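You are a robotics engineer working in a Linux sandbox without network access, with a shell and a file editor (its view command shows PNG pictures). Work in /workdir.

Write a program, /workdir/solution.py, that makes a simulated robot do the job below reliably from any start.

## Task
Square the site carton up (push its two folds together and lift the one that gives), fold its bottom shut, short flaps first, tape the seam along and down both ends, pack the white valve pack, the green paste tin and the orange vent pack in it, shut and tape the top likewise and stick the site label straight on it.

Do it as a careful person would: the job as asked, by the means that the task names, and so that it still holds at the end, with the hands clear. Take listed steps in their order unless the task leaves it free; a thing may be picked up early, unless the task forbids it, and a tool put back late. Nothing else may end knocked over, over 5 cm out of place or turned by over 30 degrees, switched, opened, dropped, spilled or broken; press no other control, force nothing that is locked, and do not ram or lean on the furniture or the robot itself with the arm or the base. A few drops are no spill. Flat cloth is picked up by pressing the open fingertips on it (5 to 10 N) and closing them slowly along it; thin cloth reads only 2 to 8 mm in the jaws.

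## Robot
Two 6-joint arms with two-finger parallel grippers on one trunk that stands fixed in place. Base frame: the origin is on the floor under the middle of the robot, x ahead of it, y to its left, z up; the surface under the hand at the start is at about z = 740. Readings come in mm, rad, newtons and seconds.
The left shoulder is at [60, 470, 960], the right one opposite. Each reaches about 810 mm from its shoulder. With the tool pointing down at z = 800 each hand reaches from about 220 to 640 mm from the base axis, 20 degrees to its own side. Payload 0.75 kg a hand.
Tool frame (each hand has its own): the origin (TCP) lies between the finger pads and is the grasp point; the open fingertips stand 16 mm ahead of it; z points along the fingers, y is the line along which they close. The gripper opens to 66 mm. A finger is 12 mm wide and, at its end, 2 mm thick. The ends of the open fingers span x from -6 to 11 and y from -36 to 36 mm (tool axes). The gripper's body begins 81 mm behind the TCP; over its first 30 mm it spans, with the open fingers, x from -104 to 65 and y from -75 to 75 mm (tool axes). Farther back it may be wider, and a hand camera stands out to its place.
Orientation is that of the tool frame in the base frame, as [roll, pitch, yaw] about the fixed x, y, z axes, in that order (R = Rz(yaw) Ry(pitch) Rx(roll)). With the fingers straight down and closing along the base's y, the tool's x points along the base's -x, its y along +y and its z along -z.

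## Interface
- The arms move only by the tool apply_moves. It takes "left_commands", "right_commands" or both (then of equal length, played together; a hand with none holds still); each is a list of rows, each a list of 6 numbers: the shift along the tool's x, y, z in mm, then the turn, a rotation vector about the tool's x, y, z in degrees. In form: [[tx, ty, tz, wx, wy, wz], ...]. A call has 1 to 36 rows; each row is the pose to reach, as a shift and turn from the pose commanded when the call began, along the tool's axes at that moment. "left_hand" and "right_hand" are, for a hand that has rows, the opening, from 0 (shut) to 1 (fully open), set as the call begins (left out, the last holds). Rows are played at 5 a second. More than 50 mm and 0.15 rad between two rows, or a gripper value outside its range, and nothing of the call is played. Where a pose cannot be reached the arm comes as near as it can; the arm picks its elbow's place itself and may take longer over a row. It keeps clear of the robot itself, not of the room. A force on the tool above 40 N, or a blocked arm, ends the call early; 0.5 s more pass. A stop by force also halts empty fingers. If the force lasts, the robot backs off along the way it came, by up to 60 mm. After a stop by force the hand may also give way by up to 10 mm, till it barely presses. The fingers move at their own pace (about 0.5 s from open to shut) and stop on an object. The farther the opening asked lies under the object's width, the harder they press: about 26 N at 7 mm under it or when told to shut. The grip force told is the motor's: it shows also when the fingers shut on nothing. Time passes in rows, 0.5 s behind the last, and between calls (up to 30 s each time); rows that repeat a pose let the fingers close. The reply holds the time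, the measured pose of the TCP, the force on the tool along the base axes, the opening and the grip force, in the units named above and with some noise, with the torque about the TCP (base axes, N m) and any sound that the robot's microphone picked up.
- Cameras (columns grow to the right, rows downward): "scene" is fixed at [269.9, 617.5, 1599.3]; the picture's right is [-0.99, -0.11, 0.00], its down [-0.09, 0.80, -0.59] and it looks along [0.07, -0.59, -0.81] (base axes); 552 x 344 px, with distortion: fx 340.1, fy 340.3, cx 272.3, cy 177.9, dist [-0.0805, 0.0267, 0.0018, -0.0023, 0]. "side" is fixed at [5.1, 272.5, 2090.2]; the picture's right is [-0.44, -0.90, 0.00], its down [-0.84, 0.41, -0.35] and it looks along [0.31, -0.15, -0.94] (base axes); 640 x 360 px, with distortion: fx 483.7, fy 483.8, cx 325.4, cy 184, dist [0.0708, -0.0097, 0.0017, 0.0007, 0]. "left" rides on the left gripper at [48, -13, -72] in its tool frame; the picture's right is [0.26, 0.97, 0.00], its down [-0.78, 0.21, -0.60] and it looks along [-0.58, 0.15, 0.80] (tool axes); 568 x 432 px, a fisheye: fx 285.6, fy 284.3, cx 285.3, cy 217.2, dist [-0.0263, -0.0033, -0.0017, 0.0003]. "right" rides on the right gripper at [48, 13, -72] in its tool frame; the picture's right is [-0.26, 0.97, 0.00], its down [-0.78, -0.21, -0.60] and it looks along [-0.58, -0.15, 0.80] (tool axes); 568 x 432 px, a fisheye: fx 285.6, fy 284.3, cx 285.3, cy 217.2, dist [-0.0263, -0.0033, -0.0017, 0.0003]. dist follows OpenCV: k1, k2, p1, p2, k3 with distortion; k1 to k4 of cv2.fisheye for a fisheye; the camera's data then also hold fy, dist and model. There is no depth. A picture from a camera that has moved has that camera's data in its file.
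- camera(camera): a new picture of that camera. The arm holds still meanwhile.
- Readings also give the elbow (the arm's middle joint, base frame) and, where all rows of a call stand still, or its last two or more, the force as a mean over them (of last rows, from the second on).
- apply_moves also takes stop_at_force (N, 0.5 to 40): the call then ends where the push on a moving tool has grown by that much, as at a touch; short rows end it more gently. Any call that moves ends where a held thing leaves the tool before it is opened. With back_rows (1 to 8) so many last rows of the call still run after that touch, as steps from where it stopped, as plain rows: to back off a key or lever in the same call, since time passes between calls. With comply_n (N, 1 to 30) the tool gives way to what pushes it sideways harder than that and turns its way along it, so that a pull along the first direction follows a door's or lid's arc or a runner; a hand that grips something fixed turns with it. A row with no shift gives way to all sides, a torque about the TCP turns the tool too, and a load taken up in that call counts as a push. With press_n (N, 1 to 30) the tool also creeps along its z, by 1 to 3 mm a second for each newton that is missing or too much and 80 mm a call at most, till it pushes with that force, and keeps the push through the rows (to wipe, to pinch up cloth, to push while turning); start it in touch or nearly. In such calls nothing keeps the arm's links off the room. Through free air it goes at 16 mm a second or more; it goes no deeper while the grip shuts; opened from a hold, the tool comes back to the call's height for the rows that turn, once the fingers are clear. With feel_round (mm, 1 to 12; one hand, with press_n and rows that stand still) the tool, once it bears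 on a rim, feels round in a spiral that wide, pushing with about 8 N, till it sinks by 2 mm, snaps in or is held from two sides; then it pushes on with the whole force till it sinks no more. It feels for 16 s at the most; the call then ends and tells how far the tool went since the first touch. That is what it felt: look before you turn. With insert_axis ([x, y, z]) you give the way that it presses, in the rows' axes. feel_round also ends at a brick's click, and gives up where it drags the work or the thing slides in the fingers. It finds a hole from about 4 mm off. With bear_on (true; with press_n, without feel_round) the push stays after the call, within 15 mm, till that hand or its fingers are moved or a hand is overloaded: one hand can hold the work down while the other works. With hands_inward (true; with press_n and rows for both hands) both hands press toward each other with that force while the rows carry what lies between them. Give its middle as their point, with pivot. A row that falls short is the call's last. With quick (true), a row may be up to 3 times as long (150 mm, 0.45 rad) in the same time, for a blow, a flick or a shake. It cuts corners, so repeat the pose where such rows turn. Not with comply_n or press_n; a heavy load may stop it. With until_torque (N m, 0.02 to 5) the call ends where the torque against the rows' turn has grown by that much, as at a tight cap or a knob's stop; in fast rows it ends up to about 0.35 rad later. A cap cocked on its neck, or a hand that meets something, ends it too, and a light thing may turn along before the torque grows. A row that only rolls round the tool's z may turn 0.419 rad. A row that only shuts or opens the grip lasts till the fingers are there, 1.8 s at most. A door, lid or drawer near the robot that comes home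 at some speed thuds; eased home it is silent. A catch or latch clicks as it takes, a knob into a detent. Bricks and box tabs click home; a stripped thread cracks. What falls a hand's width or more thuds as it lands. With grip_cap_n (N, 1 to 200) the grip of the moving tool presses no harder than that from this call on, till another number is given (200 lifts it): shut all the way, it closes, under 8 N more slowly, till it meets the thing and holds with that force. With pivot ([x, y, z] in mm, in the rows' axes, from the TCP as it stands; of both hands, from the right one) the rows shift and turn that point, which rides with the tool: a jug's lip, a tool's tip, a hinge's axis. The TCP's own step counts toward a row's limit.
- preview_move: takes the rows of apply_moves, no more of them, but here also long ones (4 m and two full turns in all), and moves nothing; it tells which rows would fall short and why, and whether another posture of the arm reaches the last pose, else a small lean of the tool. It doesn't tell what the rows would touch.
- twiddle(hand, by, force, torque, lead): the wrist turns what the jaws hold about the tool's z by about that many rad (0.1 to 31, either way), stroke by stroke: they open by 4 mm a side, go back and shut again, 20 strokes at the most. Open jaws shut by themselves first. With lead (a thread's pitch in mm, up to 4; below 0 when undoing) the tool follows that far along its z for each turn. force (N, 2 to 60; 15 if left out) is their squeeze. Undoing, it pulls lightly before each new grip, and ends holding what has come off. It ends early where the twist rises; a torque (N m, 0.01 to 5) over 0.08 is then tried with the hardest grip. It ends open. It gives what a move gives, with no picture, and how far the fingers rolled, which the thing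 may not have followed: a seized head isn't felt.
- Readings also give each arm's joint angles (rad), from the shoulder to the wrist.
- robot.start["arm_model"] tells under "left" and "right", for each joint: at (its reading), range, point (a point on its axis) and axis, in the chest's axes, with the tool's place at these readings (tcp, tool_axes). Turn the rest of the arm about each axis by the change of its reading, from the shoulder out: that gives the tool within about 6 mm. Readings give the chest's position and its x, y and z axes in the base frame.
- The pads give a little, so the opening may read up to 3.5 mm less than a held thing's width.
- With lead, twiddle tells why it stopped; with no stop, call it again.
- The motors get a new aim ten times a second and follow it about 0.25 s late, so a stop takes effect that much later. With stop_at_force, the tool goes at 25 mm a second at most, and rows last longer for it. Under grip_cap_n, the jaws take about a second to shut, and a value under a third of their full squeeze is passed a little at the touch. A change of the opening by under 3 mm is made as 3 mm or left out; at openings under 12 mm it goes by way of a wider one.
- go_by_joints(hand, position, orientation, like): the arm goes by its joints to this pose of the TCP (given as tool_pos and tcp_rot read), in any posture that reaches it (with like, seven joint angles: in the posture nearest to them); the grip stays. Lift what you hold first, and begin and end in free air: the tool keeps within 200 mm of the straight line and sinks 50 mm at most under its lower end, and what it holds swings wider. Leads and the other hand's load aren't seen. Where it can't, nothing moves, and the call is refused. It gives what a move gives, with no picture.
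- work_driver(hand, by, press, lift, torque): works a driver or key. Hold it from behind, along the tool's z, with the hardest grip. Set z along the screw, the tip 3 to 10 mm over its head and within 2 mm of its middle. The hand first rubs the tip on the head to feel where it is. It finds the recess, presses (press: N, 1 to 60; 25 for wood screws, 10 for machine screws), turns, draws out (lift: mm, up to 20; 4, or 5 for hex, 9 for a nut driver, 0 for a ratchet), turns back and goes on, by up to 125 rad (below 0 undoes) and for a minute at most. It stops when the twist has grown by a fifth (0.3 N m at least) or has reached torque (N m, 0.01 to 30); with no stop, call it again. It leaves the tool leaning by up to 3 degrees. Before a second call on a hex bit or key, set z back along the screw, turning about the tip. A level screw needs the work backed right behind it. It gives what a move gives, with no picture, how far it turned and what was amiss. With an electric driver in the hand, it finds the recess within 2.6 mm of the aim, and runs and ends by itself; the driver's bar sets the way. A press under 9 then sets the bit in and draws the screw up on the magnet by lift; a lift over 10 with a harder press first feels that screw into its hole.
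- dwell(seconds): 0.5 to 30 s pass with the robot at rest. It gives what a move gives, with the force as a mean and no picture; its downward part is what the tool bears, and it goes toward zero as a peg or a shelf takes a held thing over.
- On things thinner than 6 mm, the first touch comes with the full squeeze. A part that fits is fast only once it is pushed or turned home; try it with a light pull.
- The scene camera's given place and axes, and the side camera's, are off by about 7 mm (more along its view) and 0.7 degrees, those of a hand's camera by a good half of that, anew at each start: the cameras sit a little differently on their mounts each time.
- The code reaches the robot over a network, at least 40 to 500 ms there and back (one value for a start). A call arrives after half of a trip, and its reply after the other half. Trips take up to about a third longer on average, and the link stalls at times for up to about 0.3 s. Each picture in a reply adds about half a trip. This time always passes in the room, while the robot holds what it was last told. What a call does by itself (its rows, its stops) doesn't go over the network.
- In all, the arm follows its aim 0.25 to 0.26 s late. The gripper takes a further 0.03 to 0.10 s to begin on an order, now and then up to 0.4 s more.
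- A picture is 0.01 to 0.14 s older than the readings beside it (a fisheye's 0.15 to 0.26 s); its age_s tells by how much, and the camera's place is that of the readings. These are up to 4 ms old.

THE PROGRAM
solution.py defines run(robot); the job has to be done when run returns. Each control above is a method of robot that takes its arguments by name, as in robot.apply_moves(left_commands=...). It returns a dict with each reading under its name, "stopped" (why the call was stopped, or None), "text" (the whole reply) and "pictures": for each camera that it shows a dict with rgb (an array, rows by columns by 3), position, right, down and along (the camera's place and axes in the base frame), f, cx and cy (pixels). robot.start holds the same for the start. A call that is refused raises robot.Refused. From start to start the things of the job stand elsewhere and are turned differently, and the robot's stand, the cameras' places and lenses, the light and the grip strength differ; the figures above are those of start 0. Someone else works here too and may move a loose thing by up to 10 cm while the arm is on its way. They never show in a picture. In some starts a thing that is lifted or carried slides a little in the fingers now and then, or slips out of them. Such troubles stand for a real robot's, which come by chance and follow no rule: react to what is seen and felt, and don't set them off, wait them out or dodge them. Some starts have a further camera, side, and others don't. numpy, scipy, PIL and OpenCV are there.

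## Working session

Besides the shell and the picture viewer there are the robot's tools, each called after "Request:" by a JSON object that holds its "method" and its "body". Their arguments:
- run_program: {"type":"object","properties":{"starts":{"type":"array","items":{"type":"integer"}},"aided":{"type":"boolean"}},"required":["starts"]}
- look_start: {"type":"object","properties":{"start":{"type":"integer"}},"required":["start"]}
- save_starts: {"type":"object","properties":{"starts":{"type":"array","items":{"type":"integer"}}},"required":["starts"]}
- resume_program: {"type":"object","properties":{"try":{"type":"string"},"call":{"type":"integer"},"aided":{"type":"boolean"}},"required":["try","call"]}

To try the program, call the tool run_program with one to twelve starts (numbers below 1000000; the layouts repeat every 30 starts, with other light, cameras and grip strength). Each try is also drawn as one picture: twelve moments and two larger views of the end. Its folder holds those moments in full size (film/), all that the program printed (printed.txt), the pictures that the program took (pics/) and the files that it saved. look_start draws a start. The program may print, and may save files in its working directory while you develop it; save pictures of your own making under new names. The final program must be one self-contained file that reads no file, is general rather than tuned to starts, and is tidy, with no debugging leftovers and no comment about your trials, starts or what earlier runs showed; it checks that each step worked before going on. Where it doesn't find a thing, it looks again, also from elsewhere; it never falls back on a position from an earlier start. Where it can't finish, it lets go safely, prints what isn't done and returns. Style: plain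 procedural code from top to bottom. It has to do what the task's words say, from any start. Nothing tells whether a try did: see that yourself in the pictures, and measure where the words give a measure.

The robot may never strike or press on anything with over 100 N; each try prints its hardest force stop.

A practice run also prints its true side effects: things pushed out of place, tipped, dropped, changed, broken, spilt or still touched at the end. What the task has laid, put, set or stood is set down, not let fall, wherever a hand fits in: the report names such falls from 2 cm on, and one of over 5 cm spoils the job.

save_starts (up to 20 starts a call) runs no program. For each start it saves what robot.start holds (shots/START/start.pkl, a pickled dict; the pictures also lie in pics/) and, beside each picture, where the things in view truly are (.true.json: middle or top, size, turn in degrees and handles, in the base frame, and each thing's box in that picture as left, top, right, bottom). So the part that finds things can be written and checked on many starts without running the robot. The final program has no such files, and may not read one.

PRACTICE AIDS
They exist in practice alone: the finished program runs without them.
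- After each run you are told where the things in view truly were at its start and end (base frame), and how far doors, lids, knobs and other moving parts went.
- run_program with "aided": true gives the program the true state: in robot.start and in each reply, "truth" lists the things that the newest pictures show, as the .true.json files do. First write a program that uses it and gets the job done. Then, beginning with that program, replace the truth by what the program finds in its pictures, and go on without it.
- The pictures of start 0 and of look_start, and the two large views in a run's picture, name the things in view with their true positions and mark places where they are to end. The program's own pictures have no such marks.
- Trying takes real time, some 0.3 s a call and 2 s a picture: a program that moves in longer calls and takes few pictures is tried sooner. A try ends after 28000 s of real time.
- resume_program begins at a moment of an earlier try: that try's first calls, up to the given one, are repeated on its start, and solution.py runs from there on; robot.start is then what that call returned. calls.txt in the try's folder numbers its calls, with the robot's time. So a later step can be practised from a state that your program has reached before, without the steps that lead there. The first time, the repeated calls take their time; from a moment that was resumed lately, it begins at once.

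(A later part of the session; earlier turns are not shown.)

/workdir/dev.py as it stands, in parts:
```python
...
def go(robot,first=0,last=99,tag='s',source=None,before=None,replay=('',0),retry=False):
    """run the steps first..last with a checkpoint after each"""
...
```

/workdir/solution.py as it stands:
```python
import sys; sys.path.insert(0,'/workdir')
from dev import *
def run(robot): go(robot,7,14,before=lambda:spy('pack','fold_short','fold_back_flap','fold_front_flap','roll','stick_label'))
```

```bash
cd /workdir; cat src/l_pack.py src/z_run.py dev.py; cat tools/ed.py; ls tools
```

```text
# ---------------------------------------------------------------- turning the carton over

def turn_over():
    """Squeeze the carton between both hands by two upright edges, and roll it over onto its taped end."""
    box = place_carton(lambda K: plan_flip(K)[0])
    poses = flipping(box["K"], *plan_flip(box["K"])[1])
    ways = {hand: plan_edge(hand, poses)[1] for hand in SIDE}

    def squeeze(K, newtons, down=0.0):
        return {hand: -s * newtons * K[:3, :3] @ DIAGONAL - down * Z for hand, s in SIDE.items()}

    for hand, way in ways.items():
        travel(hand, way[0], grip={hand: 44})
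    follow({hand: way[1:2] for hand, way in ways.items()}, 40, push=squeeze(poses[0], 0))
    bear(squeeze(poses[0], 8), 5)
    for k in range(1, len(poses)):
        follow({hand: [way[k + 1]] for hand, way in ways.items()}, 90 if k < len(poses) - 1 else 30, push=squeeze(poses[k], 8))
    bear(squeeze(poses[-1], 7, 3))
    bear(squeeze(poses[-1], 0), 5)
    follow({hand: way[-1:] for hand, way in ways.items()}, 50)
    see_carton(carton(upright(poses[-1]), OPEN, SHUT), play_mm=22, flaps=(12, 12, 12, 12))


# ---------------------------------------------------------------- packing

def plan_taking(name, T):
    return choose(lambda heading: rate_grip(R, name, T, packing_grip(name, heading)), product(headings(name)))


def pack(name):
    """Bring a good within the right hand's reach, and set it on the carton's floor."""
    S["work"] = plan_packing(MOVABLE)
    place_carton(lambda K: 99 if np.hypot(*(K - S["work"])[:2, 3]) < 15 and abs(yaw_of(K) - yaw_of(S["work"])) < 6 else 0)
    for _ in range(5):
        rating, (heading,) = plan_taking(name, see(name))
        if rating > 6:
            break
        if not move_good(name, lambda T: plan_taking(name, T)[0] > 14):
            raise Trouble(f"the {name} cannot be brought within reach")
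    take_good(R, name, packing_grip(name, heading))
    box = S["carton"]
    inward, outward = stowing(box["K"], name, 38 * (sind(box["upper"][NEAR]) - sind(box["upper"][FAR])))
    travel(R, inward[0], then=inward, speed=150)
    settle({R: inward[0]})
    check_hold()
    follow({R: inward[1:3]}, 60)
    settle({R: inward[2]})
    follow({R: inward[3:4]}, 40)
    follow({R: inward[4:]}, 25, push={R: -1.5 * Z})
    release()
    del S["room"][name]
    follow({R: outward}, 60)
    set_grip(R, 66, 1)


# ---------------------------------------------------------------- the label

def stick_label():
    """Peel the label off the feeder, lay it on the carton's top beside the seam and dab it down."""
    K = place_carton(lambda K: plan_label(K)[0])["K"]
    see("feeder", (L,))
    (skew,) = plan_label(K)[1]
    travel(L, peeling(skew)[0], grip={L: 24})
    settle({L: peeling(skew)[0]}, 1)
    follow({L: peeling(skew)[1:2]}, 30)
    settle({L: peeling(skew)[1]}, 1)
    set_grip(L, 0, 4, grip_cap_n=200)
    follow({L: peeling(skew)[2:]}, 30)
    carry(L, lattice([0, 15, 25], [-35, 0, 35], [30, 70, 110], 10))
    travel(L, laying(K, -28, 80, skew), speed=130)
    settle({L: laying(K, -28, 80, skew)})
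    follow({L: [laying(K, x, height, skew) for x, height in ((-28, 50), (-36, 35), (-42, 18), (-44, 6))]}, 25)
    carry(L)

    def dab(x, y, rise=0.0):
        return K @ tip_at([x, 34 + y, HEIGHT / 2 + 1 + rise], axes([0, 0.2, -1], x=-Y))

    press_down(R, dab(25, 0), 6, 0)
    set_grip(L, 7)
    follow({L: [laying(K, -74, 6, skew)]}, 20)
    follow({L: [laying(K, -104, 30, skew)]}, 40)
    travel(L, PARKED, grip={L: 66})
    for x, y in ((0, 0), (-38, 0), (-42, 24), (0, 26), (42, 24), (42, -24), (0, -26), (-42, -24)):
        ease_off(R, 14)
        follow({R: [dab(x, y, 14)]}, 80)
        follow({R: [dab(x, y)]}, 40, push={R: 0 * Z})
        bear({R: -8 * Z})
    ease_off(R, 60)


# ---------------------------------------------------------------- the job

def put_gun_back():
    if np.abs(gap(S["at"]["tape gun"], S["gun home"])).max() > 20:
        take_gun()
        lay_gun(around(S["gun home"]))


def park():
    for hand in SIDE:
        travel(hand, PARKED, grip={hand: 66})


STEPS = (("look the bench over", take_stock), ("make room", prepare_squaring),
         ("square the carton up", square_up), ("stand it up", stand_up),
         ("fold its bottom shut", lambda: shut_end(138)), ("tape the bottom", tape_seam), ("turn it over", turn_over),
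         *((f"pack the {name}", lambda name=name: pack(name)) for name in GOODS),
         ("fold its top shut", lambda: shut_end(130)), ("tape the top", tape_seam), ("stick the label on", stick_label),
         ("put the tape gun back", put_gun_back), ("clear the hands", park))


def lift_clear(hand):
    """Take a hand away from what it touches: straight up out of the carton, or else back along its fingers."""
    T = tool(hand)
    inside = "carton" in S and (np.abs(at(inv(S["carton"]["K"]) @ T, TIP)) < [105, 70, 50]).all()
    withdraw(hand, *((0, 170) if inside else (70, 60)), 50)


def let_go():
    """After a mishap: stop pushing, put down what is still held, and take both hands clear."""
    for hand in SIDE:
        trust_reading(hand)
    holder, name, taken = S.get("in hand", (None, None, None))
    if holder and opening(holder) < 12:
        del S["in hand"]
        S["at"][name] = placed(*(tool(holder) @ inv(taken))[:2, 3], yaw_of(S["at"][name]))
        holder = None
    for hand in SIDE:
        if hand != holder:
            carry(hand)
            set_grip(hand, min(66, opening(hand) + 24), grip_cap_n=200)
            if np.abs(joints(hand) - PARKED).max() > 0.1:
                lift_clear(hand)
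    if holder:
        withdraw(holder, 0, 170 if name in GOODS and "carton" in S else 40)
        if name in GOODS:
            travel(holder, shifted(S["at"][name] @ taken, 30 * Z), speed=130)
            set_down(S["at"][name])
        else:
            lay_gun(around(S["at"][name]))
    park()


def attempt(step):
    """Do a step; after a mishap, free the hands and begin it anew from what is then seen."""
    for again in (True, True, True, False):
        try:
            return step()
        except (Trouble, S["robot"].Refused) as trouble:
            print("Mishap:", trouble)
            for _ in range(3):
                try:
                    let_go()
                    break
                except (Trouble, S["robot"].Refused) as further:
                    print("While letting go:", further)
            if not again:
                raise Trouble(str(trouble))


def run(robot):
    begin(robot)
    for k, (name, step) in enumerate(STEPS):
        try:
            attempt(step)
        except Trouble:
            print("Not done:", "; ".join(name for name, _ in STEPS[k:]))
            return
    print("The carton is packed, taped and labelled.")
"""development harness: loads src/*.py into one namespace, logs calls, saves checkpoints for resume"""
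import glob, pickle, os, json, sys, time, traceback
for _f in sorted(glob.glob('/workdir/src/*.py')):
    exec(compile(open(_f).read(), _f, 'exec'), globals())
np.set_printoptions(precision=1, suppress=True, linewidth=200)
NM={'flat carton':'site carton','feeder':'site label','tape gun':'blue tape gun','leaflet':'carton leaflet','valve pack':'white valve pack','paste tin':'green paste tin','vent pack':'orange vent pack'}
LOG=[None]
def log(*a):
    s=' '.join(f'{x:.1f}' if isinstance(x,float) else str(x) for x in a)
    if LOG[0]: LOG[0].write(f"{S['robot'].n:4d} {s}\n"); LOG[0].flush()
    else: print(s)
SKIP=('play','follow','swing','g','bear','set_grip','where','<lambda>','<listcomp>','go','run','settle','look','<module>','wrapped')
def where():
    return '/'.join([f.name for f in traceback.extract_stack() if f.name not in SKIP and '/workdir/src' in f.filename][-2:])
class Counted:
    def __init__(s, robot, n=0): s.r = robot; s.n = n; s.start = robot.start; s.Refused = robot.Refused; s.truth = {}; s.note(robot.start); s.fresh=[]
    def note(s, r):
        for t in r.get('truth') or []: s.truth[t['name']] = dict(t, call=s.n)
    def __getattr__(s, k):
        f = getattr(s.r, k)
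        def g(**kw):
            s.n += 1; os.makedirs('replies',exist_ok=True)
            if s.n<=REPLAY[1]:
                src=os.path.realpath(f'/workdir/runs/{REPLAY[0]}/replies/{s.n}.pkl'); kind,r=pickle.load(open(src,'rb')); os.symlink(src,f'replies/{s.n}.pkl')
                assert kind==k,f'replay differs at {s.n}: {kind} was recorded, {k} is asked'
            else:
                r = f(**kw); r={a:b for a,b in r.items() if a!='pictures' or k=='camera'}; pickle.dump((k,r),open(f'replies/{s.n}.pkl','wb'))
            s.note(r); s.fresh = r.get('truth') or s.fresh
            if r.get('stopped'): log('  [stopped:', r['stopped'][:90], where(), ']')
            extra = [l[:150] for l in r.get('text', '').split('\n') if l and not l.startswith(('clock', 'left_', 'right_', 'chest', 'taken', 'left joints', 'right joints','stop','heard: rip'))]
            if extra: log('  [', extra, where(), ']')
            fr=[x for x in traceback.extract_stack() if '/workdir/src' in x.filename and x.name not in SKIP]
            t=f"{s.n} {k[:6]} {fr[-1].name if fr else ''}:{fr[-1].lineno if fr else ''} "+(kw.get('camera') or '')
            for h in SIDE:
                if h+'_commands' in kw: t+=f" {h[0].upper()}{len(kw[h+'_commands'])} {np.array(r[h+'_tool_pos']).round()} F{np.array(r[h+'_force']).round()} w{r[h+'_grip_width']}"
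            open('trace.txt','a').write(t+' '+' '.join(l for l in r.get('text','').split('\n') if l.startswith('heard'))+'\n')
            return r
        return g
REPLAY=['',0]
def live(): return S['robot'].n>=REPLAY[1]
def checkpoint(name):
    r = S['robot']; d = {k: v for k, v in S.items() if k != 'robot'}; tr = os.path.basename(os.getcwd())
    pickle.dump((d, r.n, r.truth, tr), open(f'/workdir/state/{name}.pkl', 'wb')); log('CHECKPOINT', name, tr, r.n)
def offline(name):
    import types
    d, n, truth, tr = pickle.load(open(f'/workdir/state/{name}.pkl', 'rb')); S.update(d); S['robot']=types.SimpleNamespace(truth=truth,n=n,tr=tr); return truth
def restore(robot, name):
    truth=offline(name); S['robot'] = Counted(robot, S['robot'].n); S['robot'].truth = {**truth, **S['robot'].truth}
def surveyed(n):
    T=offline(f'cal{n}'); S.update(pickle.load(open(f'/workdir/data/found{n}.pkl','rb')))
    for h in SIDE: carry(h)
    return T
def startno(): return int(os.getcwd().split('start')[-1].split('_')[0])
def tru(name): return S['robot'].truth[name]
def truthpose(T,name):
    t=T.get(NM[name])
    if not t: return None
    G=placed(*t['centre'][:2],t['yaw'])
    return {'flat carton':G@pose(75*X),'feeder':G@spun(90*Z),'leaflet':G@spun(90*Z)@pose(-96*X)}.get(name,G)
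def frame_fit():
    """rigid map from the truth's frame to mine, from the things found in the survey"""
    P=[(truthpose(S['robot'].truth,n)[:3,3],S['at'][n][:3,3]) for n in THINGS if n!='leaflet' and NM[n] in S['robot'].truth]
    a,b=np.array(P).transpose(1,0,2)
    S['frame']=placed(*least_squares(lambda p:(at(placed(*p,0),a)-b)[:,:2].ravel(),np.zeros(3),loss='soft_l1').x,0)
def mine(p): return at(S.get('frame',np.eye(4)),p)
def peek(cams=('scene',)):
    for c in cams: S['robot'].camera(camera=c)
def carton_error(box,age=4):
    """truth minus model: shift, turn, true upper flaps, true shear"""
    T=S['robot'].truth; H={(s,e):hinge(box,s,e)[:3,3] for s in range(4) for e in(1,-1)}; a=[]; b=[]; up=np.full(4,np.nan); low=up.copy()
    for n,t in T.items():
        if n.endswith('flap') and t['call']>=S['robot'].n-age:
            p=mine(t['pivot']); k=min(H,key=lambda k:np.linalg.norm(H[k]-p)); a.append(H[k]); b.append(p); (up if k[1]>0 else low)[k[0]]=t['now']
    if len(a)<3: return None
    a,b=np.array(a),np.array(b); Rm=Rotation.align_vectors(b-b.mean(0),a-a.mean(0))[0].as_matrix()
    d=b.mean(0)+Rm@(box['K'][:3,3]-a.mean(0))-box['K'][:3,3]
    w=[T[k] for k in('site carton left wall','site carton right wall') if k in T]
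    return d,angles(Rm),up,low,max(w,key=lambda t:t['call'])['now']-90
def true_K(box):
    e=carton_error(box); return pose(box['K'][:3,3]+e[0],turn(e[1])@box['K'][:3,:3])
def carton_report(box,label=''):
    e=carton_error(box); K=box['K']
    if e: log(label,'K',K[:3,3].round(),round(yaw_of(K)),'err',e[0],e[1],'upper',box['upper'].round(),'true',e[2].round(),'shear %.0f/%.0f'%(box['shear'],e[4]))
    else: log(label,'K',K[:3,3].round(),round(yaw_of(K)),'upper',box['upper'].round(),'shear %.0f'%box['shear'])
def gun_true():
    t=tru('blue tape gun'); R0=(tool(R)@inv(S['in hand'][2]))[:3,:3]; c=np.array(t['centre']); h=np.array(t['handles'][0])-c
    def res(w):
        M=turn(w)@R0
        return np.r_[(M@[-93,-18,0]-h)/0.5,(np.degrees(np.arccos(np.clip(M[2,2],-1,1)))-t['tilt'])/0.4,wrap(yaw_of(M)-t['yaw'])*np.hypot(*M[:2,0])/0.4,w/50]
    return S['frame']@pose(c,turn(least_squares(res,np.zeros(3)).x)@R0)@pose(-29*Z)
def wrap_fn(name,after):
    f=globals()[name]
    def wrapped(*a,**k):
        r=f(*a,**k)
        try: after(r,*a,**k)
        except Exception as e: log('   (report failed',name,repr(e)[:80],')')
        return r
    globals()[name]=wrapped
def spy(*names):
    """after each live move made directly by these functions, take a picture and log the truth"""
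    def after(r,paths,*a,**k):
        fr=[x for x in traceback.extract_stack() if '/workdir/src' in x.filename and x.name not in SKIP]
        if fr[-1].name not in names: return
        if not live() and pickle.load(open(f"/workdir/runs/{REPLAY[0]}/replies/{S['robot'].n+1}.pkl",'rb'))[0]!='camera': return
        peek(); T=S['robot'].truth; t=T['site carton']; e=carton_error(S['carton'],0) if 'carton' in S and fr[-1].name!='open_fold' else None
        s=f"   {fr[-1].name}:{fr[-1].lineno}"+''.join(f" {h[0].upper()} lag{gap(forward(h,S['aim'][h]),tool(h))[:3]} F{force(h).round()} w{opening(h)}" for h in paths)
        w=max((T[k] for k in('site carton left wall','site carton right wall')),key=lambda t:t['call'])['now']
        if e and fr[-1].name!='fold_over': s+=f" K{e[0].round()}{e[1].round()} up{e[2].round()} sh{e[4]:.0f}"
        else: s+=f" C{t['centre']} y{t['yaw']} t{t['tilt']} wall {w}"
        if S.get('in hand',(0,0))[1]=='tape gun' and 'carton' in S and T['blue tape gun']['call']==S['robot'].n:
            K=true_K(S['carton']) if e else S['carton']['K']; G=inv(K)@gun_true(); s+=f" roller{at(G,ROLLER)} pitch {np.degrees(np.arctan2(-G[2,0],G[2,1])):.0f} yaw {np.degrees(np.arcsin(G[1,0])):.0f} rips {S['rips']}"
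        log(s)
    wrap_fn('play',after)
def watch():
    def a_fit(r,box,views,*a,**k):
        S['share']=r[1]; pickle.dump((box,[{k:v for k,v in w.items() if k not in('tones','clear')} for w in views],a,k,{k:v for k,v in S.items() if k!='robot'},S['robot'].truth,S['robot'].n),open(f"fit{S['robot'].n}.pkl",'wb'))
    wrap_fn('fit_carton',a_fit)
    wrap_fn('see_carton',lambda r,*a,**k:carton_report(r,f"{where().split('/')[-1]} share {S['share']:.2f}"))
    def a_see(r,name,*a,**k):
        T=S['at'][name]; G=truthpose(S['robot'].truth,name) if S['robot'].fresh else None
        log(where().split('/')[-1],name,r is not False,T[:2,3].round(),round(yaw_of(T)),*(('err',(mine(G[:3,3])-T[:3,3])[:2],float(wrap(yaw_of(S['frame']@G)-yaw_of(T),180))) if G is not None else ()))
    wrap_fn('see',a_see); wrap_fn('still_there',a_see)
    def a_gun(r,*a):
        G=tool(R)@inv(S['in hand'][2]); log('held gun',r,'off grip',gap(GUN_GRIP,S['in hand'][2]),*(('roller err',at(gun_true(),ROLLER)-at(G,ROLLER)) if S['robot'].fresh else ()))
    wrap_fn('see_held_gun',a_gun)
    f=globals()['let_go']
    def noted_let_go():
        e=sys.exc_info()[1]; log('   AT',' < '.join(f'{f.name}:{f.lineno}' for f in traceback.extract_tb(e.__traceback__)[::-1] if f.name not in SKIP)); peek(); f()
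    globals()['let_go']=noted_let_go
def go(robot,first=0,last=99,tag='s',source=None,before=None,replay=('',0),retry=False):
    """run the steps first..last with a checkpoint after each"""
    REPLAY[:]=replay; n=startno(); LOG[0]=open('log.txt','w'); globals()['print']=log
    if first==0: begin(Counted(robot))
    elif source=='cal':
        surveyed(n); t=S['robot']; S['robot']=Counted(robot,t.n); S['robot'].truth=t.truth; frame_fit()
    else: restore(robot,source or f'{tag}{n}_{first}')
    watch()
    if before: before()
    for k in range(first,min(last+1,len(STEPS))):
        log('==',k,STEPS[k][0],'t=%.0f'%S['reply']['clock'])
        try: attempt(STEPS[k][1]) if retry else STEPS[k][1]()
        except Exception as e:
            log('FAILED',repr(e),' < '.join(f'{f.name}:{f.lineno}' for f in traceback.extract_tb(e.__traceback__)[::-1] if f.name!='wrapped')); peek(); return
        if k==0 and S['robot'].truth: frame_fit()
        checkpoint(f'{tag}{n}_{k+1}')
    log('END t=%.0f'%S['reply']['clock'])
def replay_view(tr,n):
    rep=lambda k:pickle.load(open(f'/workdir/runs/{tr}/replies/{k}.pkl','rb'))[1]
    r=S['robot']; S['robot']=type('R',(),dict(dwell=lambda s,**k:rep(n-1),camera=lambda s,**k:rep(n)))()
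    v=look(list(rep(n)['pictures'])[0]); S['robot']=r
    for t in rep(n).get('truth') or []: r.truth[t['name']]=dict(t,call=n)
    return v
def why(hand,poses,skip=(),width=None):
    out=[]
    for T in poses:
        q=inverse(hand,T)
        if q is None: out.append('far'); continue
        b=arm_balls(hand,q,width); d={n:distance(b,bl) for n,bl in S['room'].items() if n not in skip}
        j=np.argmin(np.minimum(q-LOW,HIGH-q)); d[f'ease(q{j+1},q3={np.degrees(q[2]):.0f},q5={np.degrees(q[4]):.0f})']=3*ease(q); n=min(d,key=d.get); out.append(f'{n}:{d[n]:.0f}')
    return ' '.join(out)
def survey_views(n):
    T=offline(f'cal{n}'); V=pickle.load(open(f'/workdir/data/views{n}.pkl','rb')); S['white']={}
    for v in V:
        if 'arms' not in v: v['arms']=np.vstack([arm_balls(h,v['read']+S['offset'][h] if v['name']==h else PARKED,66) for h in SIDE])
    balance(V); return T,V
def draw(view,parts,zoom=1,others=[]):
    im=view['rgb'][:,:,::-1].copy(); im[uncovered(view)==0]//=2; im[uncovered(view)==0,0]+=50; im=cv2.resize(im,None,fx=zoom,fy=zoom,interpolation=cv2.INTER_CUBIC)
    r=rim_profiles(parts,view,others,3,6.)
    if r:
        for p,f in zip(r['pixels'],r['free']): cv2.circle(im,tuple(int(x) for x in (p+.5)*zoom),1,(0,255,0) if f else (255,0,255),-1)
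    return cv2.rotate(im,cv2.ROTATE_180)
def sheet(ims,cols=3,w=480,out='/workdir/view/a.png'):
    sys.path.insert(0, '/workdir/tools'); from mont import mont
    mont(ims, out, cols, w)
import os; os.chdir('/workdir')
def sub(p,a,b):
    p='src/'+p+'.py' if '.' not in p else p; s=open(p).read(); assert a in s,(p,a); open(p,'w').write(s.replace(a,b))
def cut(p,a,b,new):
    p='src/'+p+'.py' if '.' not in p else p; s=open(p).read(); i=s.index(a); j=s.index(b,i) if b else len(s); open(p,'w').write(s[:i]+new+s[j:])
__pycache__
ba.py
calx.py
design.py
dims.py
dry.py
dryall.sh
ed.py
findall.py
fitm.py
layouts.py
mont.py
plan_view.py
recal.py
summ.py
```

```bash
cd /workdir; cat > tools/build.py <<'E'
import glob
s=''.join(open(f).read() for f in sorted(glob.glob('/workdir/src/*.py')))
open('/workdir/solution.py','w').write(s); compile(s,'solution.py','exec'); print(len(s.split('\n')),'lines')
E
cat > tools/stub.sh <<'E'
#!/bin/bash
printf "import sys; sys.path.insert(0,'/workdir')\nfrom dev import *\ndef run(robot): go(robot,$1)\n" > /workdir/solution.py; cat /workdir/solution.py | tail -1
E
chmod +x tools/stub.sh; tools/stub.sh "0,14,retry=True"; time python3 tools/dry.py 4 | tail -5
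```

```text
def run(robot): go(robot,0,14,retry=True)
4 pics 86 1:80/2 2:79/0 3:24/0 4:122/1 5:131/1 6:69/1 7:102/2 8:70/1 9:67/1 10:149/1 11:131/1 12:117/0 13:22/0 14:6/0
real	0m13.713s
user	0m13.170s
sys	0m0.254s
```

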